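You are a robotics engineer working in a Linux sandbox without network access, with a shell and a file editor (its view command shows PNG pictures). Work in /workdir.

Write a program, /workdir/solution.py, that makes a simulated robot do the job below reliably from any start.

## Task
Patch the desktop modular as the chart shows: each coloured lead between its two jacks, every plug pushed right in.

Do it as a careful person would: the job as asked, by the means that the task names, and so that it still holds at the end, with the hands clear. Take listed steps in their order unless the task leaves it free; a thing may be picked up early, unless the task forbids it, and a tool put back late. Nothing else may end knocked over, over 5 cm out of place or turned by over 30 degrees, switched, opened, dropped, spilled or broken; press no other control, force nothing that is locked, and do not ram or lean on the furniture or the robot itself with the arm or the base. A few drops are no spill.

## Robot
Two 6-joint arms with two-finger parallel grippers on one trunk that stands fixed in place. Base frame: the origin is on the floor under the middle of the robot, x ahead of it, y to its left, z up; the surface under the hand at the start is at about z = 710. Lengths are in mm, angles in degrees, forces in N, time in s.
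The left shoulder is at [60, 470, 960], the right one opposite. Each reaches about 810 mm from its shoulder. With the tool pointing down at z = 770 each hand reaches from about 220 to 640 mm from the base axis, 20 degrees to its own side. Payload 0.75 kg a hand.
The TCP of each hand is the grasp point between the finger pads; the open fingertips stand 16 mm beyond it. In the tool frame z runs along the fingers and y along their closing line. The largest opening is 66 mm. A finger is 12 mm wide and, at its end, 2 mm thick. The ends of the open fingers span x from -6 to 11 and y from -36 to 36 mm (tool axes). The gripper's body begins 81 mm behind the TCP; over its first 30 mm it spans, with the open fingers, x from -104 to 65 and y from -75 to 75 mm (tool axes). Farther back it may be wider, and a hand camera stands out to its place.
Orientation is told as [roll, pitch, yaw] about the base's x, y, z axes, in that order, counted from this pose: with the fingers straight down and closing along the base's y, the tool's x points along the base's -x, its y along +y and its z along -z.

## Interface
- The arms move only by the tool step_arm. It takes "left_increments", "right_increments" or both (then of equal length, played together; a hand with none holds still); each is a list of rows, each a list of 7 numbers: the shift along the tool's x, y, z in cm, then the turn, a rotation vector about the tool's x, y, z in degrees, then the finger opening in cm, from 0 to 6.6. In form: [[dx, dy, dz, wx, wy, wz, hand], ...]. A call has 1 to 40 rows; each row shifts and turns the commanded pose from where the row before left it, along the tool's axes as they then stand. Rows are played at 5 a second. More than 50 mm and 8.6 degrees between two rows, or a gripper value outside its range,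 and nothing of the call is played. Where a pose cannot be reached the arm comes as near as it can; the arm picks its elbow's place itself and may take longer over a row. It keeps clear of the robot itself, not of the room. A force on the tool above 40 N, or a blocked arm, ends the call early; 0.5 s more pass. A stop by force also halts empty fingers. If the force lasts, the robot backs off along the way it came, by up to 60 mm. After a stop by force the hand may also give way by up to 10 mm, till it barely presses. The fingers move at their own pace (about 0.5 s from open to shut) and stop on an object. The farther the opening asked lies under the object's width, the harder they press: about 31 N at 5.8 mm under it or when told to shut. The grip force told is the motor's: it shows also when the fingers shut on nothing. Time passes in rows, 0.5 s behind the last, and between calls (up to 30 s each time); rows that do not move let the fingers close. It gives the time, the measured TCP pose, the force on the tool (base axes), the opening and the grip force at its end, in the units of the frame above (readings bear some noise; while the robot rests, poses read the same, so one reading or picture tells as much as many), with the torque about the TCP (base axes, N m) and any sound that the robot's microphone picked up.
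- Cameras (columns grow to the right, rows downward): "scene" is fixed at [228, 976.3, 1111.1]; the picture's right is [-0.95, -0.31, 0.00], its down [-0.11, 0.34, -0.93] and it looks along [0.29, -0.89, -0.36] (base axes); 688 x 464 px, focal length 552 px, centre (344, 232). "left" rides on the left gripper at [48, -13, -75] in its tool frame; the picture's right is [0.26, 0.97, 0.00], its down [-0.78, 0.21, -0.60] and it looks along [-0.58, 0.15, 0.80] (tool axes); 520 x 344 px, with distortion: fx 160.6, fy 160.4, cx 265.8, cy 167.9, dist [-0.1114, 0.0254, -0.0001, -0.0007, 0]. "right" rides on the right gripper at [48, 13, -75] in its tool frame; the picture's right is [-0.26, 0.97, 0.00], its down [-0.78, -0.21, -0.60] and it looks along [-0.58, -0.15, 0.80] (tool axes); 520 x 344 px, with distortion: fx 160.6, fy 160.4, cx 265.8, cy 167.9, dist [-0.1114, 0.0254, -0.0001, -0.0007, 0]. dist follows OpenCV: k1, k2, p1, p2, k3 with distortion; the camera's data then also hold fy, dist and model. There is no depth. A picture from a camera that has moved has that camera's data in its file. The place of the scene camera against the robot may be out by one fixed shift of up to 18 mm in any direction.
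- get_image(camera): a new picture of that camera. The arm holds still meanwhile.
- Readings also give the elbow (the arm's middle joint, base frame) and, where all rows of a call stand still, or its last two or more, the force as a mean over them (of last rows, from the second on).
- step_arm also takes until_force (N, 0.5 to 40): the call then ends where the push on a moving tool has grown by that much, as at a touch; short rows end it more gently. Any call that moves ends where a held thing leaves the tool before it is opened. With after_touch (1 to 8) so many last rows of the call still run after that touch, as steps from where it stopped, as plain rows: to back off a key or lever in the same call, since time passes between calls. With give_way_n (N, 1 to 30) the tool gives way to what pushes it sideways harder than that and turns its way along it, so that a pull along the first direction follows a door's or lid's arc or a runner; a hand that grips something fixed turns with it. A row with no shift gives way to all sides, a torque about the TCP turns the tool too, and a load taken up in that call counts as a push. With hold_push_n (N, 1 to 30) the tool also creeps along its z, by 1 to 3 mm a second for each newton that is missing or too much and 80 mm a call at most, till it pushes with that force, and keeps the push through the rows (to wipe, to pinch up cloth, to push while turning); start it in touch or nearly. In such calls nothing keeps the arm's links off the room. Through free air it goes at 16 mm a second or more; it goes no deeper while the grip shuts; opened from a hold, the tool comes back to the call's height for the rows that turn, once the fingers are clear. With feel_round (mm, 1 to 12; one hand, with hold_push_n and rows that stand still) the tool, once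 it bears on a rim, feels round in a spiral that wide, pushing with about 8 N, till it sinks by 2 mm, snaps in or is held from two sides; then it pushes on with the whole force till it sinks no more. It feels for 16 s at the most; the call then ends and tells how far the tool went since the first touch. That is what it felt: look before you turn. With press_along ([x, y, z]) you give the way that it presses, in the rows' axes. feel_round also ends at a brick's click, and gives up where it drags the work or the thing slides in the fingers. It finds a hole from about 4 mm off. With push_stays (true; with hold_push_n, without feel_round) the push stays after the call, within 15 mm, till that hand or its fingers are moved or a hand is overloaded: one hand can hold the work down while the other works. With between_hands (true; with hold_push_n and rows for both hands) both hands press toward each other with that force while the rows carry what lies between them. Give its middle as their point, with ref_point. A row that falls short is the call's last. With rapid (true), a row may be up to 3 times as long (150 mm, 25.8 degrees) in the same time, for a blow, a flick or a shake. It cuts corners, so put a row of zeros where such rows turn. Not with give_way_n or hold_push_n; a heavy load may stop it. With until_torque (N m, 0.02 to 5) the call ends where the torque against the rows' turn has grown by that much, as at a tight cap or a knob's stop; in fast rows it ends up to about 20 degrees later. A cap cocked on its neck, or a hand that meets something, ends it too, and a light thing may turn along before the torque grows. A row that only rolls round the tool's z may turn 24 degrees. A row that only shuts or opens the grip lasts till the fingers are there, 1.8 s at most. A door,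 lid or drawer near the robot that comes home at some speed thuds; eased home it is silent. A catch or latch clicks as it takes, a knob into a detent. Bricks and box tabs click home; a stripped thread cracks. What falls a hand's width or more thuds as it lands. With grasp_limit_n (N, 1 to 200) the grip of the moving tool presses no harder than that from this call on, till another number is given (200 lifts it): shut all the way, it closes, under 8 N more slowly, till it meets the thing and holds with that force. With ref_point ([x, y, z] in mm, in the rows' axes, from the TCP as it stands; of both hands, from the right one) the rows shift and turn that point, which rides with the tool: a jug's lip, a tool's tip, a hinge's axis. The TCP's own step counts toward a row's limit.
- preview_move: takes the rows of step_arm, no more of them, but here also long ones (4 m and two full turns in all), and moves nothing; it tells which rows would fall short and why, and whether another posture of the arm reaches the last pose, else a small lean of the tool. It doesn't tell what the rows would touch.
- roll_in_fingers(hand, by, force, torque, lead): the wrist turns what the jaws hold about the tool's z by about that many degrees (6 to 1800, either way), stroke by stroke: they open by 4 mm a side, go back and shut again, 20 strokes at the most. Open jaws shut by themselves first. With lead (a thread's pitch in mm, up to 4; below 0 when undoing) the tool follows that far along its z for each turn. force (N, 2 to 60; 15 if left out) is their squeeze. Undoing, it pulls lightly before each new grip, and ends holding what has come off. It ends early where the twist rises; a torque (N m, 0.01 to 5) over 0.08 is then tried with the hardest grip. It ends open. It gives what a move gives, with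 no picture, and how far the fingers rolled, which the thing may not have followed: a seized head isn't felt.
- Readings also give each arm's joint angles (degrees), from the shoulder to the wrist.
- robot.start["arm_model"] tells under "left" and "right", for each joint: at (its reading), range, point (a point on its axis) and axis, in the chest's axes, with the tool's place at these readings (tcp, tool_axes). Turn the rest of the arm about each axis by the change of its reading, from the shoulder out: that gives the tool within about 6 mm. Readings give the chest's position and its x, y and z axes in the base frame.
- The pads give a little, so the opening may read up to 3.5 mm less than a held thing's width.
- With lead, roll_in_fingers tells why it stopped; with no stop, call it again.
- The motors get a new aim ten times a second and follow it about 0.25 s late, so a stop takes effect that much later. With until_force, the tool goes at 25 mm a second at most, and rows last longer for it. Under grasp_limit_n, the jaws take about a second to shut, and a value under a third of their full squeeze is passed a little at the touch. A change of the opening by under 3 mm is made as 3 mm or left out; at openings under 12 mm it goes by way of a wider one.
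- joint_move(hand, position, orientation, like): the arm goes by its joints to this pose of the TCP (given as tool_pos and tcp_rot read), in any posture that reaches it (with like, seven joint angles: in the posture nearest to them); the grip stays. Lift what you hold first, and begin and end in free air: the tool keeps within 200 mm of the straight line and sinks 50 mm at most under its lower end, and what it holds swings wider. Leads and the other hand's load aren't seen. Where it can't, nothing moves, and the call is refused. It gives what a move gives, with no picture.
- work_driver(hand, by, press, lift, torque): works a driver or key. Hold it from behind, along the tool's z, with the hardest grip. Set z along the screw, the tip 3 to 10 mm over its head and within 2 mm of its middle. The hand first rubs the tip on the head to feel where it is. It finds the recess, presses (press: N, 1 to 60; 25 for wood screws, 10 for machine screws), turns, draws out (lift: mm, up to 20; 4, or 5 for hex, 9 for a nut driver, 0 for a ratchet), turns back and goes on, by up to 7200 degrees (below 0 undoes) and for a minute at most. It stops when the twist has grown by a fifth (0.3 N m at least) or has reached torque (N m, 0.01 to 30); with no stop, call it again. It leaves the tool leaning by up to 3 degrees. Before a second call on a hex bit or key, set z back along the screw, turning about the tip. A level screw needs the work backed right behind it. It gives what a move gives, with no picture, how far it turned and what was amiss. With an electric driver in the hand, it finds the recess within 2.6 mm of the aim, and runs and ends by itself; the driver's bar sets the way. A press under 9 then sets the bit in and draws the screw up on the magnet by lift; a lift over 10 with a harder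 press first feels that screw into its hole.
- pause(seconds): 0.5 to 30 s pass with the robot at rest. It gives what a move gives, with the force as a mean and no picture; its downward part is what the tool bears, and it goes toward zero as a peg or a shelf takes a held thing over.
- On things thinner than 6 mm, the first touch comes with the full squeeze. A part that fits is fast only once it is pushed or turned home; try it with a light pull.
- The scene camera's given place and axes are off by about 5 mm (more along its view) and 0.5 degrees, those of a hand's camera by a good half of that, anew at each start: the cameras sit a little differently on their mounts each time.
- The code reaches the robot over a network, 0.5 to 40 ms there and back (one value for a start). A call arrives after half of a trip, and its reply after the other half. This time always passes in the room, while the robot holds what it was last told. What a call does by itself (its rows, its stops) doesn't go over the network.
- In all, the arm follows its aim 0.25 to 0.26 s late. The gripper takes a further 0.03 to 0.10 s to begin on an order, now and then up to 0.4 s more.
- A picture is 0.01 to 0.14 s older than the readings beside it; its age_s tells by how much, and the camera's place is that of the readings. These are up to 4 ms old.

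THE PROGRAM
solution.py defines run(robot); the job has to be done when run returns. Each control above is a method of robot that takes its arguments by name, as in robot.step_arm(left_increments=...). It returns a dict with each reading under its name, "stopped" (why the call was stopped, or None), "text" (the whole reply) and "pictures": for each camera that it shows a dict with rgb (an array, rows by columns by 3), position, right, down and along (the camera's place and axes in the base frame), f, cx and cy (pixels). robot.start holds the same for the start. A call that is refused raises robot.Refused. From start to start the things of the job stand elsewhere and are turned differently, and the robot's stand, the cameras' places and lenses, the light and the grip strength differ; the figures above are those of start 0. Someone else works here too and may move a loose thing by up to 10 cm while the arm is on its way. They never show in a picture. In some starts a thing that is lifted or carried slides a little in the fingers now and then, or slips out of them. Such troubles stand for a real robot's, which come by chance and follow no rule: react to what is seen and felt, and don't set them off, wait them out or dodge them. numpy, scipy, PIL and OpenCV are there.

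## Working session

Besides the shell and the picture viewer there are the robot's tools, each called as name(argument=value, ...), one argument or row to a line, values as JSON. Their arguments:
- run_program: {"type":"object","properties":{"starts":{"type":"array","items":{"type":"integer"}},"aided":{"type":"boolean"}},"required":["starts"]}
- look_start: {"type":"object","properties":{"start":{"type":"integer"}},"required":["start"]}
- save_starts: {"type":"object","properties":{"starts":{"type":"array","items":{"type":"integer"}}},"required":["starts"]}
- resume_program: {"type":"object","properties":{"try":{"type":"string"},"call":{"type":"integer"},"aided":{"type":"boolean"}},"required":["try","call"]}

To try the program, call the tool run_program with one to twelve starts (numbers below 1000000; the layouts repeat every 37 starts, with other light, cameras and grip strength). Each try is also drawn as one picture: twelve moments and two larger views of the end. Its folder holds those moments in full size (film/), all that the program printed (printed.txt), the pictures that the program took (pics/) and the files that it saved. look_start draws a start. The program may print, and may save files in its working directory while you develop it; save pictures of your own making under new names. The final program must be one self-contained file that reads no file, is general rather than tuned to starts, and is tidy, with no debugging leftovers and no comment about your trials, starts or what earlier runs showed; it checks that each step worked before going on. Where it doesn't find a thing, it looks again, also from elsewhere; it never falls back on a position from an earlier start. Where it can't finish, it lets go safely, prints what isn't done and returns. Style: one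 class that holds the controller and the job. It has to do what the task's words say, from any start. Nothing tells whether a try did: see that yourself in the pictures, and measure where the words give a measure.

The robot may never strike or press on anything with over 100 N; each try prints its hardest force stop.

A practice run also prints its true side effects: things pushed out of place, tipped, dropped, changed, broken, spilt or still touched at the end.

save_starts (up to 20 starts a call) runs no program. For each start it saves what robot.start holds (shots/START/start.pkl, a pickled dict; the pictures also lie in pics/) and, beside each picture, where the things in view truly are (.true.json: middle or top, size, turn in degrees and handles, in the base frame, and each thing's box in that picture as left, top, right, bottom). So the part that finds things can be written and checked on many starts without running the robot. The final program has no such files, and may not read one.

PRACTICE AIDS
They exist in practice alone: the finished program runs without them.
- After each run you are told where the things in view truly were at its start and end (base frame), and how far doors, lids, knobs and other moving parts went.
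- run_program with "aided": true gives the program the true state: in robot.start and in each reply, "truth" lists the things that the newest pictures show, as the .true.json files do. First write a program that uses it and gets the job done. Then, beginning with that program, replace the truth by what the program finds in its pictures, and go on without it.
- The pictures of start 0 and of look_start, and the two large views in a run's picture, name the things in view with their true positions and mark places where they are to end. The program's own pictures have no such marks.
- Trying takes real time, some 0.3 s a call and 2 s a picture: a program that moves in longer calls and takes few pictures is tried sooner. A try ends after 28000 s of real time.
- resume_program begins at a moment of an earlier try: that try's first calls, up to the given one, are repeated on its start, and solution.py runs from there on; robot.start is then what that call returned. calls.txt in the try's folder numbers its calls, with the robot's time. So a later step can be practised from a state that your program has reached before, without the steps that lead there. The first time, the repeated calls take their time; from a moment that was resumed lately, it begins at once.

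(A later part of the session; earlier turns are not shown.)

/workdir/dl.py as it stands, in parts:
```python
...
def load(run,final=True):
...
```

run_program(
  starts=[336,337,338,339,340,341,342,343,344,345,346,347],
)

```text
start 336: the program ran to its end; ended at 1730 s after 1230 calls; force stops 0; side effects: none; picture: runs/043_start336/film.png
truly, at the start (base frame, mm): blue patch lead middle [436.0, 470.0, 713.0]; blue patch plug middle [583.0, 484.0, 717.0], turned -92.0 degrees; blue patch plug middle [582.0, 444.0, 717.0], turned -92.0 degrees; orange patch lead middle [456.0, 324.0, 713.0]; orange patch plug middle [601.0, 357.0, 717.0], turned -85.0 degrees; orange patch plug middle [604.0, 317.0, 717.0], turned -85.0 degrees; yellow patch lead middle [407.0, 260.0, 713.0]; yellow patch plug middle [555.0, 271.0, 717.0], turned -94.0 degrees; yellow patch plug middle [552.0, 231.0, 717.0], turned -94.0 degrees; purple patch lead middle [415.0, -241.0, 713.0]; purple patch plug middle [564.0, -239.0, 717.0], turned -97.0 degrees; purple patch plug middle [559.0, -279.0, 717.0], turned -97.0 degrees; green patch lead middle [412.0, -330.0, 713.0]; green patch plug middle [560.0, -317.0, 717.0], turned -93.0 degrees; green patch plug middle [558.0, -357.0, 717.0], turned -93.0 degrees; red patch lead middle [404.0, -423.0, 713.0]
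truly, at the end (base frame, mm): blue patch lead middle [456.0, 14.0, 783.0]; blue patch plug middle [459.0, -36.0, 754.0], turned 101.0 degrees; blue patch plug middle [413.0, 23.0, 754.0], turned -37.0 degrees; orange patch lead middle [513.0, -88.0, 784.0]; orange patch plug middle [510.0, -157.0, 754.0], turned 6.0 degrees; orange patch plug middle [417.0, -39.0, 754.0], turned -22.0 degrees; yellow patch lead middle [469.0, 128.0, 772.0]; yellow patch plug middle [447.0, 149.0, 754.0], turned 107.0 degrees; yellow patch plug middle [493.0, 90.0, 754.0], turned -62.0 degrees; purple patch lead middle [507.0, -81.0, 814.0]; purple patch plug middle [422.0, -101.0, 754.0], turned -174.0 degrees; purple patch plug middle [468.0, -160.0, 754.0], turned 85.0 degrees; green patch lead middle [493.0, 39.0, 800.0]; green patch plug middle [506.0, -95.0, 754.0], turned 171.0 degrees; green patch plug middle [405.0, 146.0, 754.0], turned 2.0 degrees; red patch lead middle [513.0, 67.0, 796.0]
All leads are patched.

start 337: the program ran to its end; ended at 2479 s after 1816 calls; force stops 0; side effects: none; picture: runs/043_start337/film.png
truly, at the start (base frame, mm): blue patch lead middle [497.0, 290.0, 713.0]; blue patch plug middle [626.0, 338.0, 717.0], turned -60.0 degrees; blue patch plug middle [646.0, 303.0, 717.0], turned -60.0 degrees; orange patch lead middle [409.0, 243.0, 713.0]; orange patch plug middle [558.0, 251.0, 717.0], turned -95.0 degrees; orange patch plug middle [554.0, 211.0, 717.0], turned -95.0 degrees; yellow patch lead middle [450.0, 137.0, 713.0]; yellow patch plug middle [595.0, 169.0, 717.0], turned -85.0 degrees; yellow patch plug middle [599.0, 129.0, 717.0], turned -85.0 degrees; purple patch lead middle [438.0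, -360.0, 713.0]; purple patch plug middle [584.0, -337.0, 717.0], turned -89.0 degrees; purple patch plug middle [585.0, -377.0, 717.0], turned -88.0 degrees; green patch lead middle [571.0, -395.0, 713.0]; green patch plug middle [716.0, -398.0, 717.0], turned -126.0 degrees; green patch plug middle [693.0, -431.0, 717.0], turned -126.0 degrees; red patch lead middle [475.0, -618.0, 713.0]
truly, at the end (base frame, mm): blue patch lead middle [407.0, -175.0, 771.0]; blue patch plug middle [382.0, -112.0, 754.0], turned 26.0 degrees; blue patch plug middle [428.0, -171.0, 754.0], turned -57.0 degrees; orange patch lead middle [386.0, -277.0, 763.0]; orange patch plug middle [479.0, -291.0, 754.0], turned 24.0 degrees; orange patch plug middle [386.0, -174.0, 754.0], turned -66.0 degrees; yellow patch lead middle [453.0, -70.0, 780.0]; yellow patch plug middle [414.0, 15.0, 754.0], turned 94.0 degrees; yellow patch plug middle [461.0, -44.0, 754.0], turned -7.0 degrees; purple patch lead middle [396.0, -203.0, 809.0]; purple patch plug middle [391.0, -236.0, 754.0], turned -163.0 degrees; purple patch plug middle [437.0, -294.0, 754.0], turned 42.0 degrees; green patch lead middle [413.0, -93.0, 789.0]; green patch plug middle [474.0, -229.0, 754.0], turned 120.0 degrees; green patch plug middle [373.0, 12.0, 754.0], turned 169.0 degrees; red patch lead middle [439.0, -116.0, 767.0]
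All leads are patched.

start 338: the program ran to its end; ended at 1732 s after 1224 calls; force stops 0; side effects: none; picture: runs/043_start338/film.png
truly, at the start (base frame, mm): blue patch lead middle [402.0, 458.0, 713.0]; blue patch plug middle [547.0, 428.0, 717.0], turned -110.0 degrees; blue patch plug middle [534.0, 390.0, 717.0], turned -110.0 degrees; orange patch lead middle [501.0, 283.0, 713.0]; orange patch plug middle [646.0, 314.0, 717.0], turned -86.0 degrees; orange patch plug middle [649.0, 274.0, 717.0], turned -86.0 degrees; yellow patch lead middle [501.0, 213.0, 713.0]; yellow patch plug middle [648.0, 231.0, 717.0], turned -91.0 degrees; yellow patch plug middle [648.0, 191.0, 717.0], turned -91.0 degrees; purple patch lead middle [466.0, -289.0, 713.0]; purple patch plug middle [615.0, -288.0, 717.0], turned -101.0 degrees; purple patch plug middle [607.0, -327.0, 717.0], turned -101.0 degrees; green patch lead middle [587.0, -366.0, 713.0]; green patch plug middle [732.0, -328.0, 717.0], turned -87.0 degrees; green patch plug middle [734.0, -368.0, 717.0], turned -87.0 degrees; red patch lead middle [561.0, -506.0, 713.0]
truly, at the end (base frame, mm): blue patch lead middle [434.0, -100.0, 779.0]; blue patch plug middle [439.0, -21.0, 754.0], turned 110.0 degrees; blue patch plug middle [482.0, -82.0, 754.0], turned 134.0 degrees; orange patch lead middle [518.0, -172.0, 785.0]; orange patch plug middle [440.0, -83.0, 754.0], turned 150.0 degrees; orange patch plug middle [529.0, -205.0, 754.0], turned 4.0 degrees; yellow patch lead middle [449.0, 25.0, 782.0]; yellow patch plug middle [477.0, 104.0, 754.0], turned 117.0 degrees; yellow patch plug middle [521.0, 43.0, 754.0], turned -33.0 degrees; purple patch lead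 middle [527.0, -128.0, 814.0]; purple patch plug middle [443.0, -145.0, 754.0], turned -167.0 degrees; purple patch plug middle [487.0, -206.0, 754.0], turned 81.0 degrees; green patch lead middle [504.0, -12.0, 827.0]; green patch plug middle [435.0, 103.0, 754.0], turned 132.0 degrees; green patch plug middle [526.0, -143.0, 754.0], turned 8.0 degrees; red patch lead middle [440.0, 14.0, 801.0]
All leads are patched.

start 339: the program ran to its end; ended at 1899 s after 1378 calls; force stops 0; side effects: none; picture: runs/043_start339/film.png
truly, at the start (base frame, mm): blue patch lead middle [466.0, 393.0, 713.0]; blue patch plug middle [597.0, 438.0, 717.0], turned -62.0 degrees; blue patch plug middle [615.0, 402.0, 717.0], turned -62.0 degrees; orange patch lead middle [361.0, 351.0, 713.0]; orange patch plug middle [509.0, 358.0, 717.0], turned -95.0 degrees; orange patch plug middle [505.0, 318.0, 717.0], turned -95.0 degrees; yellow patch lead middle [369.0, 262.0, 713.0]; yellow patch plug middle [516.0, 278.0, 717.0], turned -92.0 degrees; yellow patch plug middle [515.0, 238.0, 717.0], turned -92.0 degrees; purple patch lead middle [398.0, -266.0, 713.0]; purple patch plug middle [545.0, -244.0, 717.0], turned -90.0 degrees; purple patch plug middle [545.0, -285.0, 717.0], turned -90.0 degrees; green patch lead middle [283.0, -317.0, 713.0]; green patch plug middle [432.0, -318.0, 717.0], turned -98.0 degrees; green patch plug middle [426.0, -357.0, 717.0], turned -98.0 degrees; red patch lead middle [495.0, -369.0, 713.0]
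truly, at the end (base frame, mm): blue patch lead middle [462.0, 26.0, 800.0]; blue patch plug middle [411.0, -26.0, 754.0], turned -67.0 degrees; blue patch plug middle [377.0, 41.0, 754.0], turned 111.0 degrees; orange patch lead middle [399.0, -99.0, 785.0]; orange patch plug middle [436.0, -155.0, 754.0], turned 106.0 degrees; orange patch plug middle [369.0, -20.0, 754.0], turned -27.0 degrees; yellow patch lead middle [464.0, 131.0, 770.0]; yellow patch plug middle [435.0, 158.0, 754.0], turned 109.0 degrees; yellow patch plug middle [469.0, 91.0, 754.0], turned -55.0 degrees; purple patch lead middle [427.0, -49.0, 824.0]; purple patch plug middle [395.0, -149.0, 754.0], turned 100.0 degrees; purple patch plug middle [361.0, -82.0, 754.0], turned 118.0 degrees; green patch lead middle [434.0, 48.0, 803.0]; green patch plug middle [445.0, -93.0, 754.0], turned -15.0 degrees; green patch plug middle [394.0, 164.0, 754.0], turned 100.0 degrees; red patch lead middle [477.0, 43.0, 790.0]
All leads are patched.

start 340: the program ran to its end; ended at 1695 s after 1236 calls; force stops 0; side effects: none; picture: runs/043_start340/film.png
truly, at the start (base frame, mm): blue patch lead middle [474.0, 471.0, 713.0]; blue patch plug middle [613.0, 523.0, 717.0], turned -77.0 degrees; blue patch plug middle [622.0, 484.0, 717.0], turned -77.0 degrees; orange patch lead middle [435.0, 403.0, 714.0]; orange patch plug middle [587.0, 421.0, 717.0], turned -92.0 degrees; orange patch plug middle [576.0, 390.0, 717.0], turned -82.0 degrees; yellow patch lead middle [398.0, 358.0, 714.0]; yellow patch plug middle [541.0, 334.0, 717.0], turned -111.0 degrees; yellow patch plug middle [536.0, 297.0, 717.0], turned -107.0 degrees; purple patch lead middle [421.0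, -223.0, 713.0]; purple patch plug middle [565.0, -187.0, 717.0], turned -84.0 degrees; purple patch plug middle [569.0, -227.0, 717.0], turned -84.0 degrees; green patch lead middle [462.0, -311.0, 714.0]; green patch plug middle [605.0, -270.0, 717.0], turned -83.0 degrees; green patch plug middle [610.0, -309.0, 717.0], turned -82.0 degrees; red patch lead middle [493.0, -348.0, 714.0]
truly, at the end (base frame, mm): blue patch lead middle [515.0, 65.0, 796.0]; blue patch plug middle [465.0, 19.0, 754.0], turned 172.0 degrees; blue patch plug middle [427.0, 84.0, 754.0], turned 113.0 degrees; orange patch lead middle [523.0, -23.0, 791.0]; orange patch plug middle [423.0, 22.0, 754.0], turned 144.0 degrees; orange patch plug middle [498.0, -107.0, 754.0], turned 44.0 degrees; yellow patch lead middle [518.0, 184.0, 895.0]; yellow patch plug middle [477.0, 205.0, 754.0], turned 55.0 degrees; yellow patch plug middle [515.0, 141.0, 754.0], turned 0.0 degrees; purple patch lead middle [451.0, -1.0, 807.0]; purple patch plug middle [419.0, -40.0, 754.0], turned -164.0 degrees; purple patch plug middle [457.0, -104.0, 754.0], turned 89.0 degrees; green patch lead middle [478.0, 55.0, 811.0]; green patch plug middle [435.0, 208.0, 754.0], turned 142.0 degrees; green patch plug middle [503.0, -45.0, 754.0], turned 29.0 degrees; red patch lead middle [498.0, 123.0, 812.0]
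All leads are patched.

start 341: the program ran to its end; ended at 2074 s after 1471 calls; force stops 1, the hardest at 40 N; side effects: none; picture: runs/043_start341/film.png
truly, at the start (base frame, mm): blue patch lead middle [556.0, 262.0, 714.0]; blue patch plug middle [701.0, 262.0, 717.0], turned -90.0 degrees; blue patch plug middle [701.0, 222.0, 717.0], turned -90.0 degrees; orange patch lead middle [450.0, 249.0, 713.0]; orange patch plug middle [597.0, 263.0, 717.0], turned -93.0 degrees; orange patch plug middle [596.0, 223.0, 717.0], turned -92.0 degrees; yellow patch lead middle [333.0, 175.0, 713.0]; yellow patch plug middle [481.0, 184.0, 717.0], turned -95.0 degrees; yellow patch plug middle [478.0, 144.0, 717.0], turned -95.0 degrees; purple patch lead middle [420.0, -365.0, 715.0]; purple patch plug middle [568.0, -343.0, 717.0], turned -88.0 degrees; purple patch plug middle [565.0, -382.0, 717.0], turned -87.0 degrees; green patch lead middle [316.0, -396.0, 714.0]; green patch plug middle [462.0, -416.0, 718.0], turned -107.0 degrees; green patch plug middle [452.0, -458.0, 717.0], turned -107.0 degrees; red patch lead middle [574.0, -440.0, 713.0]
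truly, at the end (base frame, mm): blue patch lead middle [376.0, -145.0, 772.0]; blue patch plug middle [424.0, -138.0, 754.0], turned 146.0 degrees; blue patch plug middle [378.0, -78.0, 754.0], turned -53.0 degrees; orange patch lead middle [443.0, -224.0, 776.0]; orange patch plug middle [472.0, -259.0, 754.0], turned 116.0 degrees; orange patch plug middle [381.0, -140.0, 754.0], turned -126.0 degrees; yellow patch lead middle [395.0, -37.0, 785.0]; yellow patch plug middle [459.0, -12.0, 754.0], turned 98.0 degrees; yellow patch plug middle [414.0, 48.0, 754.0], turned 73.0 degrees; purple patch lead middle [362.0, -222.0, 767.0]; purple patch plug middle [430.0, -262.0, 754.0], turned 64.0 degrees; purple patch plug middle [385.0, -202.0, 754.0], turned 63.0 degrees; green patch lead middle [400.0, -57.0, 790.0]; green patch plug middle [372.0, 46.0, 754.0], turned 48.0 degrees; green patch plug middle [468.0, -198.0, 754.0], turned 55.0 degrees; red patch lead middle [460.0, -21.0, 795.0]
All leads are patched.

start 342: the program ran to its end; ended at 1648 s after 1198 calls; force stops 1, the hardest at 40 N; side effects: none; picture: runs/043_start342/film.png
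truly, at the start (base frame, mm): blue patch lead middle [569.0, 481.0, 713.0]; blue patch plug middle [706.0, 425.0, 717.0], turned -120.0 degrees; blue patch plug middle [686.0, 390.0, 717.0], turned -120.0 degrees; orange patch lead middle [404.0, 334.0, 715.0]; orange patch plug middle [548.0, 367.0, 717.0], turned -84.0 degrees; orange patch plug middle [552.0, 337.0, 717.0], turned -85.0 degrees; yellow patch lead middle [376.0, 302.0, 714.0]; yellow patch plug middle [520.0, 277.0, 717.0], turned -109.0 degrees; yellow patch plug middle [514.0, 247.0, 717.0], turned -103.0 degrees; purple patch lead middle [527.0, -225.0, 713.0]; purple patch plug middle [677.0, -216.0, 717.0], turned -109.0 degrees; purple patch plug middle [664.0, -254.0, 717.0], turned -109.0 degrees; green patch lead middle [385.0, -324.0, 713.0]; green patch plug middle [532.0, -303.0, 717.0], turned -90.0 degrees; green patch plug middle [532.0, -343.0, 717.0], turned -90.0 degrees; red patch lead middle [573.0, -392.0, 713.0]
truly, at the end (base frame, mm): blue patch lead middle [444.0, 37.0, 798.0]; blue patch plug middle [406.0, -33.0, 754.0], turned 131.0 degrees; blue patch plug middle [367.0, 31.0, 754.0], turned 74.0 degrees; orange patch lead middle [442.0, -130.0, 779.0]; orange patch plug middle [442.0, -159.0, 754.0], turned -161.0 degrees; orange patch plug middle [364.0, -31.0, 754.0], turned -11.0 degrees; yellow patch lead middle [424.0, 58.0, 786.0]; yellow patch plug middle [455.0, 89.0, 754.0], turned 130.0 degrees; yellow patch plug middle [416.0, 153.0, 754.0], turned 67.0 degrees; purple patch lead middle [326.0, -133.0, 758.0]; purple patch plug middle [361.0, -93.0, 754.0], turned -158.0 degrees; purple patch plug middle [400.0, -157.0, 754.0], turned 104.0 degrees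; green patch lead middle [438.0, 44.0, 808.0]; green patch plug middle [445.0, -97.0, 754.0], turned 120.0 degrees; green patch plug middle [373.0, 155.0, 754.0], turned -1.0 degrees; red patch lead middle [420.0, 57.0, 784.0]
All leads are patched.

start 343: the program ran to its end; ended at 2625 s after 1848 calls; force stops 3, the hardest at 40 N; side effects: none; picture: runs/043_start343/film.png
truly, at the start (base frame, mm): blue patch lead middle [569.0, 433.0, 716.0]; blue patch plug middle [705.0, 404.0, 717.0], turned -95.0 degrees; blue patch plug middle [701.0, 364.0, 717.0], turned -95.0 degrees; orange patch lead middle [418.0, 360.0, 714.0]; orange patch plug middle [559.0, 409.0, 717.0], turned -77.0 degrees; orange patch plug middle [564.0, 375.0, 717.0], turned -77.0 degrees; yellow patch lead middle [421.0, 311.0, 714.0]; yellow patch plug middle [569.0, 324.0, 717.0], turned -90.0 degrees; yellow patch plug middle [568.0, 289.0, 717.0], turned -90.0 degrees; purple patch lead middle [416.0, -212.0, 713.0]; purple patch plug middle [563.0, -193.0, 717.0], turned -90.0 degrees; purple patch plug middle [563.0, -233.0, 717.0], turned -90.0 degrees; green patch lead middle [429.0, -291.0, 713.0]; green patch plug middle [576.0, -271.0, 717.0], turned -90.0 degrees; green patch plug middle [575.0, -311.0, 717.0], turned -90.0 degrees; red patch lead middle [320.0, -460.0, 713.0]
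truly, at the end (base frame, mm): blue patch lead middle [395.0, 59.0, 775.0]; blue patch plug middle [369.0, 89.0, 754.0], turned 148.0 degrees; blue patch plug middle [404.0, 23.0, 754.0], turned -169.0 degrees; orange patch lead middle [396.0, -58.0, 771.0]; orange patch plug middle [432.0, -105.0, 754.0], turned 167.0 degrees; orange patch plug middle [362.0, 28.0, 754.0], turned -167.0 degrees; yellow patch lead middle [451.0, 103.0, 795.0]; yellow patch plug middle [424.0, 208.0, 754.0], turned 60.0 degrees; yellow patch plug middle [459.0, 142.0, 754.0], turned 3.0 degrees; purple patch lead middle [398.0, -9.0, 803.0]; purple patch plug middle [355.0, -35.0, 754.0], turned -109.0 degrees; purple patch plug middle [390.0, -100.0, 754.0], turned 98.0 degrees; green patch lead middle [384.0, 90.0, 782.0]; green patch plug middle [439.0, -43.0, 754.0], turned -98.0 degrees; green patch plug middle [382.0, 212.0, 754.0], turned 51.0 degrees; red patch lead middle [408.0, 118.0, 767.0]
All leads are patched.

start 344: the program ran to its end; ended at 2269 s after 1571 calls; force stops 2, the hardest at 41 N; side effects: none; picture: runs/043_start344/film.png
truly, at the start (base frame, mm): blue patch lead middle [355.0, 434.0, 715.0]; blue patch plug middle [499.0, 395.0, 717.0], turned -113.0 degrees; blue patch plug middle [482.0, 358.0, 717.0], turned -114.0 degrees; orange patch lead middle [442.0, 366.0, 713.0]; orange patch plug middle [582.0, 319.0, 717.0], turned -116.0 degrees; orange patch plug middle [565.0, 283.0, 717.0], turned -116.0 degrees; yellow patch lead middle [368.0, 199.0, 713.0]; yellow patch plug middle [515.0, 216.0, 717.0], turned -91.0 degrees; yellow patch plug middle [515.0, 176.0, 717.0], turned -91.0 degrees; purple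 patch lead middle [402.0, -308.0, 713.0]; purple patch plug middle [548.0, -284.0, 717.0], turned -88.0 degrees; purple patch plug middle [550.0, -324.0, 717.0], turned -88.0 degrees; green patch lead middle [300.0, -414.0, 714.0]; green patch plug middle [439.0, -363.0, 717.0], turned -77.0 degrees; green patch plug middle [442.0, -387.0, 717.0], turned -68.0 degrees; red patch lead middle [408.0, -439.0, 714.0]
truly, at the end (base frame, mm): blue patch lead middle [387.0, -33.0, 775.0]; blue patch plug middle [370.0, -86.0, 754.0], turned 87.0 degrees; blue patch plug middle [325.0, -26.0, 754.0], turned 147.0 degrees; orange patch lead middle [373.0, -123.0, 781.0]; orange patch plug middle [418.0, -208.0, 754.0], turned -3.0 degrees; orange patch plug middle [328.0, -88.0, 754.0], turned -72.0 degrees; yellow patch lead middle [374.0, 77.0, 770.0]; yellow patch plug middle [361.0, 100.0, 754.0], turned 112.0 degrees; yellow patch plug middle [406.0, 40.0, 754.0], turned -24.0 degrees; purple patch lead middle [359.0, -112.0, 804.0]; purple patch plug middle [331.0, -150.0, 754.0], turned -53.0 degrees; purple patch plug middle [376.0, -210.0, 754.0], turned 90.0 degrees; green patch lead middle [385.0, -37.0, 806.0]; green patch plug middle [319.0, 98.0, 754.0], turned 15.0 degrees; green patch plug middle [415.0, -145.0, 754.0], turned 77.0 degrees; red patch lead middle [373.0, 9.0, 773.0]
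truly, parts that move: wobbler rate knob turns from 0 (shut) to 270 (open) degrees: 135 at the start, 135 to 135 on the way, 135 at the end; amplifier gain knob turns from 0 (shut) to 270 (open) degrees: 135 at the start, 135 to 135 on the way, 135 at the end; sequencer tempo knob turns from 0 (shut) to 270 (open) degrees: 135 at the start, 135 to 135 on the way, 135 at the end; oscillator tune knob turns from 0 (shut) to 270 (open) degrees: 135 at the start, 135 to 135 on the way, 135 at the end
All leads are patched.

start 345: the program ran to its end; ended at 1556 s after 1139 calls; force stops 0; side effects: none; picture: runs/043_start345/film.png
truly, at the start (base frame, mm): blue patch lead middle [388.0, 500.0, 713.0]; blue patch plug middle [528.0, 547.0, 717.0], turned -79.0 degrees; blue patch plug middle [536.0, 508.0, 717.0], turned -79.0 degrees; orange patch lead middle [549.0, 404.0, 713.0]; orange patch plug middle [689.0, 446.0, 717.0], turned -76.0 degrees; orange patch plug middle [699.0, 407.0, 717.0], turned -76.0 degrees; yellow patch lead middle [408.0, 350.0, 713.0]; yellow patch plug middle [555.0, 366.0, 717.0], turned -92.0 degrees; yellow patch plug middle [554.0, 326.0, 717.0], turned -92.0 degrees; purple patch lead middle [393.0, -163.0, 713.0]; purple patch plug middle [540.0, -145.0, 717.0], turned -91.0 degrees; purple patch plug middle [539.0, -185.0, 717.0], turned -91.0 degrees; green patch lead middle [433.0, -236.0, 713.0]; green patch plug middle [580.0, -215.0, 717.0], turned -90.0 degrees; green patch plug middle [580.0, -255.0, 717.0], turned -90.0 degrees; red patch lead middle [448.0, -370.0, 713.0]
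truly, at the end (base frame, mm): blue patch lead middle [495.0, 100.0, 803.0]; blue patch plug middle [437.0, 65.0, 754.0], turned -173.0 degrees; blue patch plug middle [399.0, 128.0, 754.0], turned 121.0 degrees; orange patch lead middle [498.0, -3.0, 801.0]; orange patch plug middle [396.0, 66.0, 754.0], turned 106.0 degrees; orange patch plug middle [474.0, -61.0, 754.0], turned -172.0 degrees; yellow patch lead middle [474.0, 228.0, 772.0]; yellow patch plug middle [446.0, 250.0, 754.0], turned 52.0 degrees; yellow patch plug middle [485.0, 187.0, 754.0], turned -43.0 degrees; purple patch lead middle [474.0, 18.0, 836.0]; purple patch plug middle [393.0, 5.0, 754.0], turned -124.0 degrees; purple patch plug middle [432.0, -59.0, 754.0], turned 72.0 degrees; green patch lead middle [480.0, 135.0, 821.0]; green patch plug middle [404.0, 252.0, 754.0], turned 66.0 degrees; green patch plug middle [477.0, 1.0, 754.0], turned 57.0 degrees; red patch lead middle [496.0, 174.0, 794.0]
All leads are patched.

start 346: the program ran to its end; ended at 1979 s after 1450 calls; force stops 1, the hardest at 42 N; side effects: none; picture: runs/043_start346/film.png
truly, at the start (base frame, mm): blue patch lead middle [345.0, 421.0, 713.0]; blue patch plug middle [482.0, 478.0, 717.0], turned -75.0 degrees; blue patch plug middle [493.0, 439.0, 717.0], turned -75.0 degrees; orange patch lead middle [382.0, 346.0, 713.0]; orange patch plug middle [529.0, 367.0, 717.0], turned -89.0 degrees; orange patch plug middle [530.0, 327.0, 717.0], turned -89.0 degrees; yellow patch lead middle [447.0, 242.0, 713.0]; yellow patch plug middle [588.0, 281.0, 717.0], turned -78.0 degrees; yellow patch plug middle [597.0, 242.0, 717.0], turned -78.0 degrees; purple patch lead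 middle [375.0, -302.0, 713.0]; purple patch plug middle [506.0, -231.0, 717.0], turned -69.0 degrees; purple patch plug middle [520.0, -268.0, 717.0], turned -69.0 degrees; green patch lead middle [491.0, -302.0, 717.0]; green patch plug middle [640.0, -312.0, 717.0], turned -104.0 degrees; green patch plug middle [630.0, -350.0, 717.0], turned -104.0 degrees; red patch lead middle [278.0, -413.0, 713.0]
truly, at the end (base frame, mm): blue patch lead middle [379.0, 22.0, 775.0]; blue patch plug middle [334.0, 37.0, 754.0], turned 102.0 degrees; blue patch plug middle [378.0, -24.0, 754.0], turned -85.0 degrees; orange patch lead middle [440.0, -60.0, 786.0]; orange patch plug middle [423.0, -147.0, 754.0], turned 109.0 degrees; orange patch plug middle [336.0, -25.0, 754.0], turned 153.0 degrees; yellow patch lead middle [384.0, 133.0, 772.0]; yellow patch plug middle [373.0, 162.0, 754.0], turned 123.0 degrees; yellow patch plug middle [417.0, 101.0, 754.0], turned -88.0 degrees; purple patch lead middle [398.0, -45.0, 824.0]; purple patch plug middle [381.0, -148.0, 754.0], turned 97.0 degrees; purple patch plug middle [338.0, -87.0, 754.0], turned 128.0 degrees; green patch lead middle [375.0, 49.0, 778.0]; green patch plug middle [331.0, 161.0, 754.0], turned 79.0 degrees; green patch plug middle [421.0, -85.0, 754.0], turned 130.0 degrees; red patch lead middle [367.0, 99.0, 781.0]
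All leads are patched.

start 347: the program ran to its end; ended at 2181 s after 1539 calls; force stops 3, the hardest at 40 N; side effects: none; picture: runs/043_start347/film.png
truly, at the start (base frame, mm): blue patch lead middle [535.0, 479.0, 713.0]; blue patch plug middle [683.0, 475.0, 717.0], turned -99.0 degrees; blue patch plug middle [677.0, 436.0, 717.0], turned -99.0 degrees; orange patch lead middle [346.0, 406.0, 713.0]; orange patch plug middle [494.0, 412.0, 717.0], turned -95.0 degrees; orange patch plug middle [491.0, 372.0, 717.0], turned -95.0 degrees; yellow patch lead middle [496.0, 293.0, 713.0]; yellow patch plug middle [636.0, 336.0, 717.0], turned -77.0 degrees; yellow patch plug middle [646.0, 297.0, 717.0], turned -77.0 degrees; purple patch lead middle [414.0, -210.0, 713.0]; purple patch plug middle [558.0, -175.0, 717.0], turned -84.0 degrees; purple patch plug middle [562.0, -215.0, 717.0], turned -84.0 degrees; green patch lead middle [520.0, -272.0, 713.0]; green patch plug middle [666.0, -246.0, 717.0], turned -88.0 degrees; green patch plug middle [667.0, -286.0, 717.0], turned -88.0 degrees; red patch lead middle [379.0, -309.0, 713.0]
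truly, at the end (base frame, mm): blue patch lead middle [474.0, 65.0, 782.0]; blue patch plug middle [394.0, 88.0, 754.0], turned 7.0 degrees; blue patch plug middle [436.0, 26.0, 754.0], turned -34.0 degrees; orange patch lead middle [463.0, -21.0, 787.0]; orange patch plug middle [477.0, -98.0, 754.0], turned 170.0 degrees; orange patch plug middle [394.0, 26.0, 754.0], turned -64.0 degrees; yellow patch lead middle [419.0, 158.0, 775.0]; yellow patch plug middle [437.0, 211.0, 754.0], turned 107.0 degrees; yellow patch plug middle [479.0, 149.0, 754.0], turned -52.0 degrees; purple patch lead middle [473.0, -17.0, 826.0]; purple patch plug middle [393.0, -36.0, 754.0], turned -122.0 degrees; purple patch plug middle [435.0, -98.0, 754.0], turned 90.0 degrees; green patch lead middle [458.0, 96.0, 805.0]; green patch plug middle [395.0, 212.0, 754.0], turned 150.0 degrees; green patch plug middle [477.0, -37.0, 754.0], turned 59.0 degrees; red patch lead middle [374.0, 115.0, 778.0]
All leads are patched.
```

```bash
cd /workdir; rm -f /tmp/red_*; (python3 t_red.py $(ls runs | grep ^043 | head -6) > a.txt 2>&1 &  python3 t_red.py $(ls runs | grep ^043| tail -6) > b.txt 2>&1; wait); cat a.txt b.txt; for r in runs/043*; do echo $r $(tail -1 $r/calls.txt); done
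```

```text
336 (1, 2) 30.5 29.5 34.0 29.5 30.5 30.5 | (3, 0) 23.0                          | (1, 0) 32.0                          | 
337 (1, 2)                               | (3, 0)                               | (1, 0)                               | 
338 (1, 2) 30.0 30.5 30.5 31.0 30.5      | (3, 0) 35.0 29.0 23.0                | (1, 0) 23.5                          | 
339 (1, 2) 30.5 30.0 30.0 29.5 30.0      | (3, 0) 23.0                          | (1, 0)                               | 
340 (1, 2) 31.5 30.0 30.0 30.0 35.0 30.0 | (3, 0) 29.5 23.0                     | (1, 0)                               | 
341 (1, 2) 28.0 29.5 30.5 30.5 30.5 30.5 | (3, 0) 31.0 23.0                     | (1, 0)                               | 
342 (1, 2) 28.5 30.5 31.0 31.0           | (3, 0)                               | (1, 0)                               | 
343 (1, 2) 29.5 30.0 34.0 30.0 25.0      | (3, 0) 27.5                          | (1, 0)                               | 
344 (1, 2) 31.0 29.5 31.0                | (3, 0) 31.5 29.5                     | (1, 0)                               | 
345 (1, 2) 31.0 33.0 30.5 30.5 30.5 23.0 | (3, 0) 23.0                          | (1, 0) 32.0 31.0                     | 
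346 (1, 2) 29.5                          | (3, 0) 23.0                          | (1, 0)                               | 
347 (1, 2) 30.5 31.0 31.0 35.0 29.5 28.5 | (3, 0) 26.5 28.5 23.0                | (1, 0)                               | 
runs/043_start336 1230 1730.1 s step_arm
runs/043_start337 1816 2478.9 s step_arm
runs/043_start338 1224 1732.1 s step_arm
runs/043_start339 1378 1899.0 s step_arm
runs/043_start340 1236 1695.5 s step_arm
runs/043_start341 1471 2073.6 s step_arm
runs/043_start342 1197 1647.6 s step_arm
runs/043_start343 1848 2625.2 s step_arm
runs/043_start344 1571 2268.9 s step_arm
runs/043_start345 1139 1556.2 s step_arm
runs/043_start346 1450 1979.4 s step_arm
runs/043_start347 1539 2180.6 s step_arm
```

View /workdir/runs/043_start340/film.png

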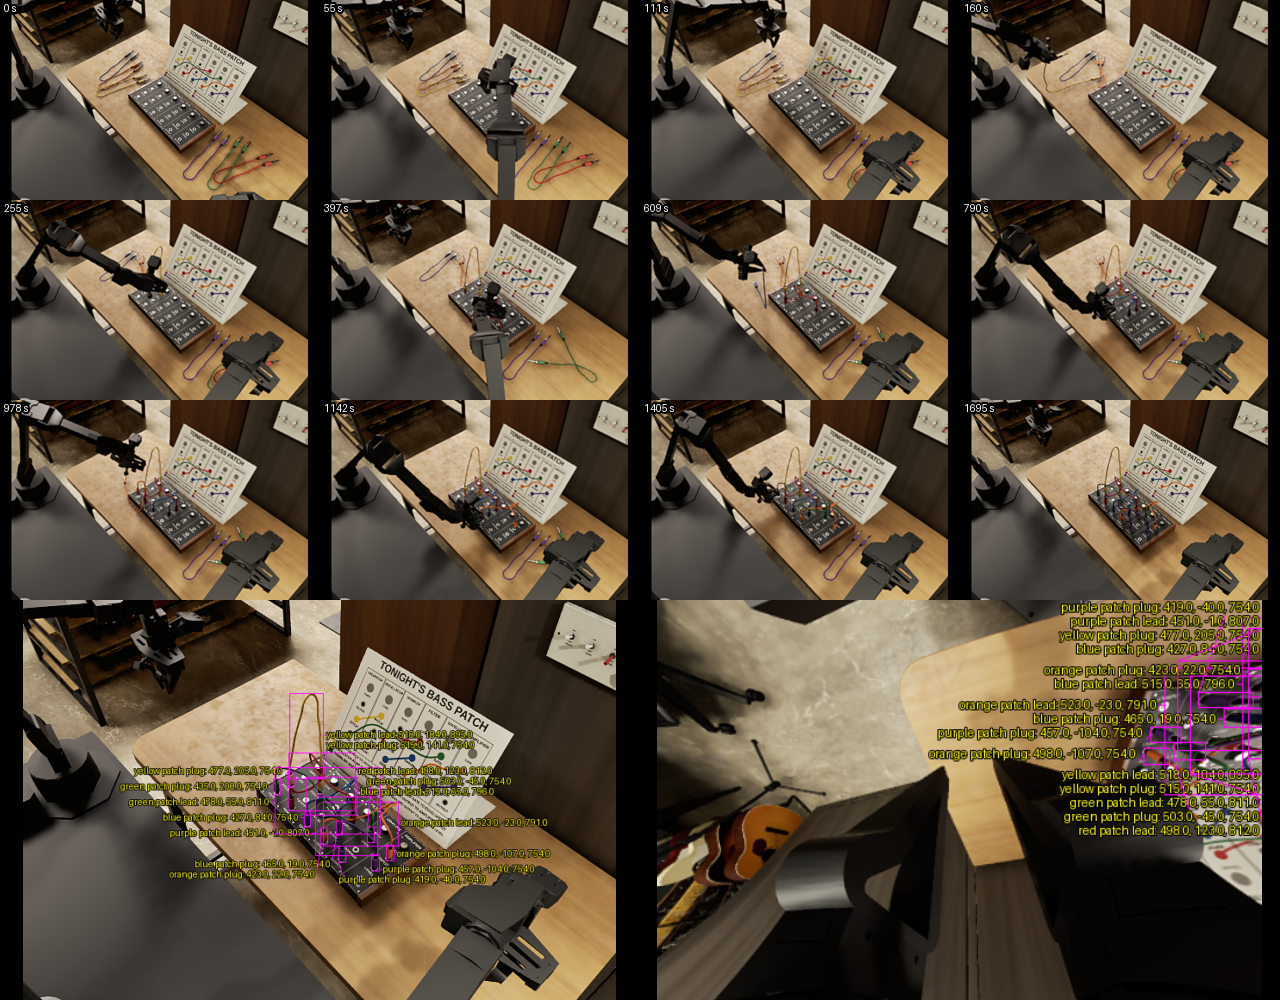

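```bash
cd /workdir && cmp solution.py src_run043/solution_clean.txt && cat > dev_peek.py <<'E'
def run(robot):
    found = {}
    def note(reply):
        for t in reply.get("truth") or []:
            if "red" in t["name"] and t["name"].endswith("plug"):
                m = t.get("middle") or t.get("top")
                found[round(m[0] / 10), round(m[1] / 10)] = m
    for hand, s in (("right", 1), ("left", -1)):
        robot.step_arm(**{hand + "_increments": [[0, 0, 0, -6 * s, 0, 0, 3]] * 2 + [[0, 0, 0, 0, 0, 0, 3]] * 2})
        for k in range(8):
            if len(found) < 2:
                note(robot.get_image(camera=hand))
                robot.step_arm(**{hand + "_increments": [[0, 0, 0, 6 * s, 0, 0, 3]] + [[0, 0, 0, 0, 0, 0, 3]] * 2})
    print("RED", list(found.values()))
E
cp dev_peek.py solution.py; python3 - <<'E'
import pickle,glob
L=pickle.load(open(sorted(glob.glob('/workdir/runs/037*/log.pkl'))[0],'rb'))
print([t for v in L['views'][:30] for t in (v['truth'] or []) if t['name'].startswith('red') and t['name'].endswith('plug')][:1])
E
```

```text
[]
```

resume_program(
  try="043_start347",
  call=1539,
  aided=true,
)

```text
start 347: the program ran to its end; ended at 2202 s after 34 calls; force stops 3, the hardest at 40 N; side effects: none; picture: runs/044_start347/film.png
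truly, at the start (base frame, mm): blue patch lead middle [535.0, 479.0, 713.0]; blue patch plug middle [683.0, 475.0, 717.0], turned -99.0 degrees; blue patch plug middle [677.0, 436.0, 717.0], turned -99.0 degrees; orange patch lead middle [346.0, 406.0, 713.0]; orange patch plug middle [494.0, 412.0, 717.0], turned -95.0 degrees; orange patch plug middle [491.0, 372.0, 717.0], turned -95.0 degrees; yellow patch lead middle [496.0, 293.0, 713.0]; yellow patch plug middle [636.0, 336.0, 717.0], turned -77.0 degrees; yellow patch plug middle [646.0, 297.0, 717.0], turned -77.0 degrees; purple patch lead middle [414.0, -210.0, 713.0]; purple patch plug middle [558.0, -175.0, 717.0], turned -84.0 degrees; purple patch plug middle [562.0, -215.0, 717.0], turned -84.0 degrees; green patch lead middle [520.0, -272.0, 713.0]; green patch plug middle [666.0, -246.0, 717.0], turned -88.0 degrees; green patch plug middle [667.0, -286.0, 717.0], turned -88.0 degrees; red patch lead middle [379.0, -309.0, 713.0]
truly, at the end (base frame, mm): blue patch lead middle [474.0, 65.0, 782.0]; blue patch plug middle [394.0, 88.0, 754.0], turned 7.0 degrees; blue patch plug middle [436.0, 26.0, 754.0], turned -34.0 degrees; orange patch lead middle [463.0, -21.0, 787.0]; orange patch plug middle [477.0, -98.0, 754.0], turned 170.0 degrees; orange patch plug middle [394.0, 26.0, 754.0], turned -64.0 degrees; yellow patch lead middle [419.0, 158.0, 775.0]; yellow patch plug middle [437.0, 211.0, 754.0], turned 107.0 degrees; yellow patch plug middle [479.0, 149.0, 754.0], turned -52.0 degrees; purple patch lead middle [473.0, -17.0, 826.0]; purple patch plug middle [393.0, -36.0, 754.0], turned -122.0 degrees; purple patch plug middle [435.0, -98.0, 754.0], turned 90.0 degrees; green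 patch lead middle [458.0, 96.0, 805.0]; green patch plug middle [395.0, 212.0, 754.0], turned 150.0 degrees; green patch plug middle [477.0, -37.0, 754.0], turned 59.0 degrees; red patch lead middle [374.0, 115.0, 778.0]
RED []
```

resume_program(
  try="043_start343",
  call=1848,
  aided=true,
)

```text
start 343: the program crashed; ended at 2642 s after 29 calls; force stops 3, the hardest at 40 N; side effects: none; picture: runs/045_start343/film.png
truly, at the start (base frame, mm): blue patch lead middle [569.0, 433.0, 716.0]; blue patch plug middle [705.0, 404.0, 717.0], turned -95.0 degrees; blue patch plug middle [701.0, 364.0, 717.0], turned -95.0 degrees; orange patch lead middle [418.0, 360.0, 714.0]; orange patch plug middle [559.0, 409.0, 717.0], turned -77.0 degrees; orange patch plug middle [564.0, 375.0, 717.0], turned -77.0 degrees; yellow patch lead middle [421.0, 311.0, 714.0]; yellow patch plug middle [569.0, 324.0, 717.0], turned -90.0 degrees; yellow patch plug middle [568.0, 289.0, 717.0], turned -90.0 degrees; purple patch lead middle [416.0, -212.0, 713.0]; purple patch plug middle [563.0, -193.0, 717.0], turned -90.0 degrees; purple patch plug middle [563.0, -233.0, 717.0], turned -90.0 degrees; green patch lead middle [429.0, -291.0, 713.0]; green patch plug middle [576.0, -271.0, 717.0], turned -90.0 degrees; green patch plug middle [575.0, -311.0, 717.0], turned -90.0 degrees; red patch lead middle [320.0, -460.0, 713.0]
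truly, at the end (base frame, mm): blue patch lead middle [395.0, 59.0, 775.0]; blue patch plug middle [369.0, 89.0, 754.0], turned 148.0 degrees; orange patch lead middle [396.0, -58.0, 771.0]; orange patch plug middle [432.0, -105.0, 754.0], turned 167.0 degrees; orange patch plug middle [362.0, 28.0, 754.0], turned -167.0 degrees; yellow patch lead middle [451.0, 103.0, 795.0]; yellow patch plug middle [424.0, 208.0, 754.0], turned 60.0 degrees; yellow patch plug middle [459.0, 142.0, 754.0], turned 3.0 degrees; purple patch lead middle [398.0, -9.0, 803.0]; purple patch plug middle [355.0, -35.0, 754.0], turned -109.0 degrees; purple patch plug middle [390.0, -100.0, 754.0], turned 98.0 degrees; green patch lead middle [384.0, 90.0, 782.0]; green patch plug middle [439.0, -43.0, 754.0], turned -98.0 degrees; green patch plug middle [382.0, 212.0, 754.0], turned 51.0 degrees; red patch lead middle [408.0, 118.0, 767.0]; red patch plug middle [375.0, 151.0, 754.0], turned 87.0 degrees
Traceback (most recent call last):
  File "solution.py", line 12, in run
    note(robot.get_image(camera=hand))
    ~~~~^^^^^^^^^^^^^^^^^^^^^^^^^^^^^^
  File "solution.py", line 7, in note
    found[round(m[0] / 10), round(m[1] / 10)] = m
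                ~^^^
TypeError: 'NoneType' object is not subscriptable
```

```bash
cd /workdir && cp src_run043/solution_clean.txt solution.py && cmp solution.py runs/043_start347/solution.py && echo "final restored"; python3 - <<'E'
import pickle,glob
L=pickle.load(open(sorted(glob.glob('/workdir/runs/037*/log.pkl'))[0],'rb'))
print([t for v in L['views'][:30] for t in (v['truth'] or []) if t['name'].endswith('plug')][:1])
E
ls runs/044_start347/pics | tail -8; ls runs/045_start343/pics | tail -6
```

```text
final restored
[{'name': 'blue patch plug', 'centre': [565.0, 481.0, 717.0], 'size': [14.0, 14.0, 80.0], 'yaw': -101.0, 'tilt': 90, 'foot_top_z': [710.0, 724.0]}]
1635_left.json
1635_left.png
1637_left.json
1637_left.png
1639_left.json
1639_left.png
1641_left.json
1641_left.png
1946_left.json
1946_left.png
1948_left.json
1948_left.png
1950_left.json
1950_left.png
```

```bash
cd /workdir && cmp solution.py src_run043/solution_clean.txt && echo IDENTICAL && python3 -m py_compile solution.py && echo COMPILES && wc -l solution.py && grep -nE "open\(|np\.load|imread|imwrite|pickle|truth|\.save\(" solution.py; grep -nE "^class |^def |^import |^from " solution.py; ls -d */ | tail -30
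```

```text
IDENTICAL
COMPILES
2221 solution.py
7:import collections
8:import functools
9:import itertools
10:import warnings
11:from types import SimpleNamespace
13:import cv2
14:import numpy as np
15:from scipy import ndimage
16:from scipy.optimize import least_squares
17:from scipy.spatial.transform import Rotation
56:def turn(vector):
61:def turn_vector(matrix):
65:def about_x(angle):
69:def about_y(angle):
73:def about_z(angle):
77:def unit(vector):
82:def length(vector):
86:def heading(vector):
90:def wrap(angle):
94:def swing(start, end):
100:def arm_frames(hand, joints):
113:def forward(hand, joints):
117:def inverse(hand, position, axes, spare_reach=6.0, spare_angle=5.0):
141:def posed(hand, joints, position, axes):
155:def tool_point(hand, joints, point):
160:def lead_per_newton(hand, joints, point):
166:def placed(hand, joints, position, point=(0, 0, 0), tolerance=1.0):
179:def rows_needed(start, end, stride, twist):
184:def paced(hand, way, stride):
192:def finger_section(opening, z):
200:def block(xs, ys, zs):
205:def finger_points(opening):
220:def box_distance(points, low, high):
226:def post_distance(points, feet, radius, height):
233:def camera_place(hand):
237:def project(view, points):
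250:def rays(view, pixels):
257:def pick_up(image, pixels):
264:def level_grid(low, high, z, pitch=1.0):
269:def shifted(image, down, right):
274:def find_rings(view, low, high, z):
291:def match_grid(expected, bare, seen, reach):
351:def tint(rgb):
356:def colour_map(tints, colour, wood=None):
367:def plug_template():
388:def plug_outline():
409:def on_plugs(view, centres, axes, points):
415:def near_plug_evidence(view, centres, axes):
424:def sample_plug(view, centres, axes):
432:def loose_plug_evidence(view, centres, axes):
448:def loose_plug_score(views, centres, axes):
453:def has_colour(view, centre, axis):
460:def distinct(plugs):
466:def climb(score, start, spread, rounds=7, tries=160):
479:def direction(yaw, pitch):
488:def hold_axes(axis, outward, tilt):
495:def hold_at(centre, axis):
503:def make_hold(tilt, standing):
510:def is_firm(hold):
515:class GiveUp(Exception):
519:class Patcher:
2214:def run(robot):
__pycache__/
pics/
runs/
shots/
src/
src_ctx10/
src_ctx11/
src_ctx13/
src_ctx3/
src_ctx4/
src_ctx5/
src_ctx6/
src_ctx7/
src_ctx9/
src_run036/
src_run037/
src_run038/
src_run040/
src_run041/
src_run043/
start0/
v/
```

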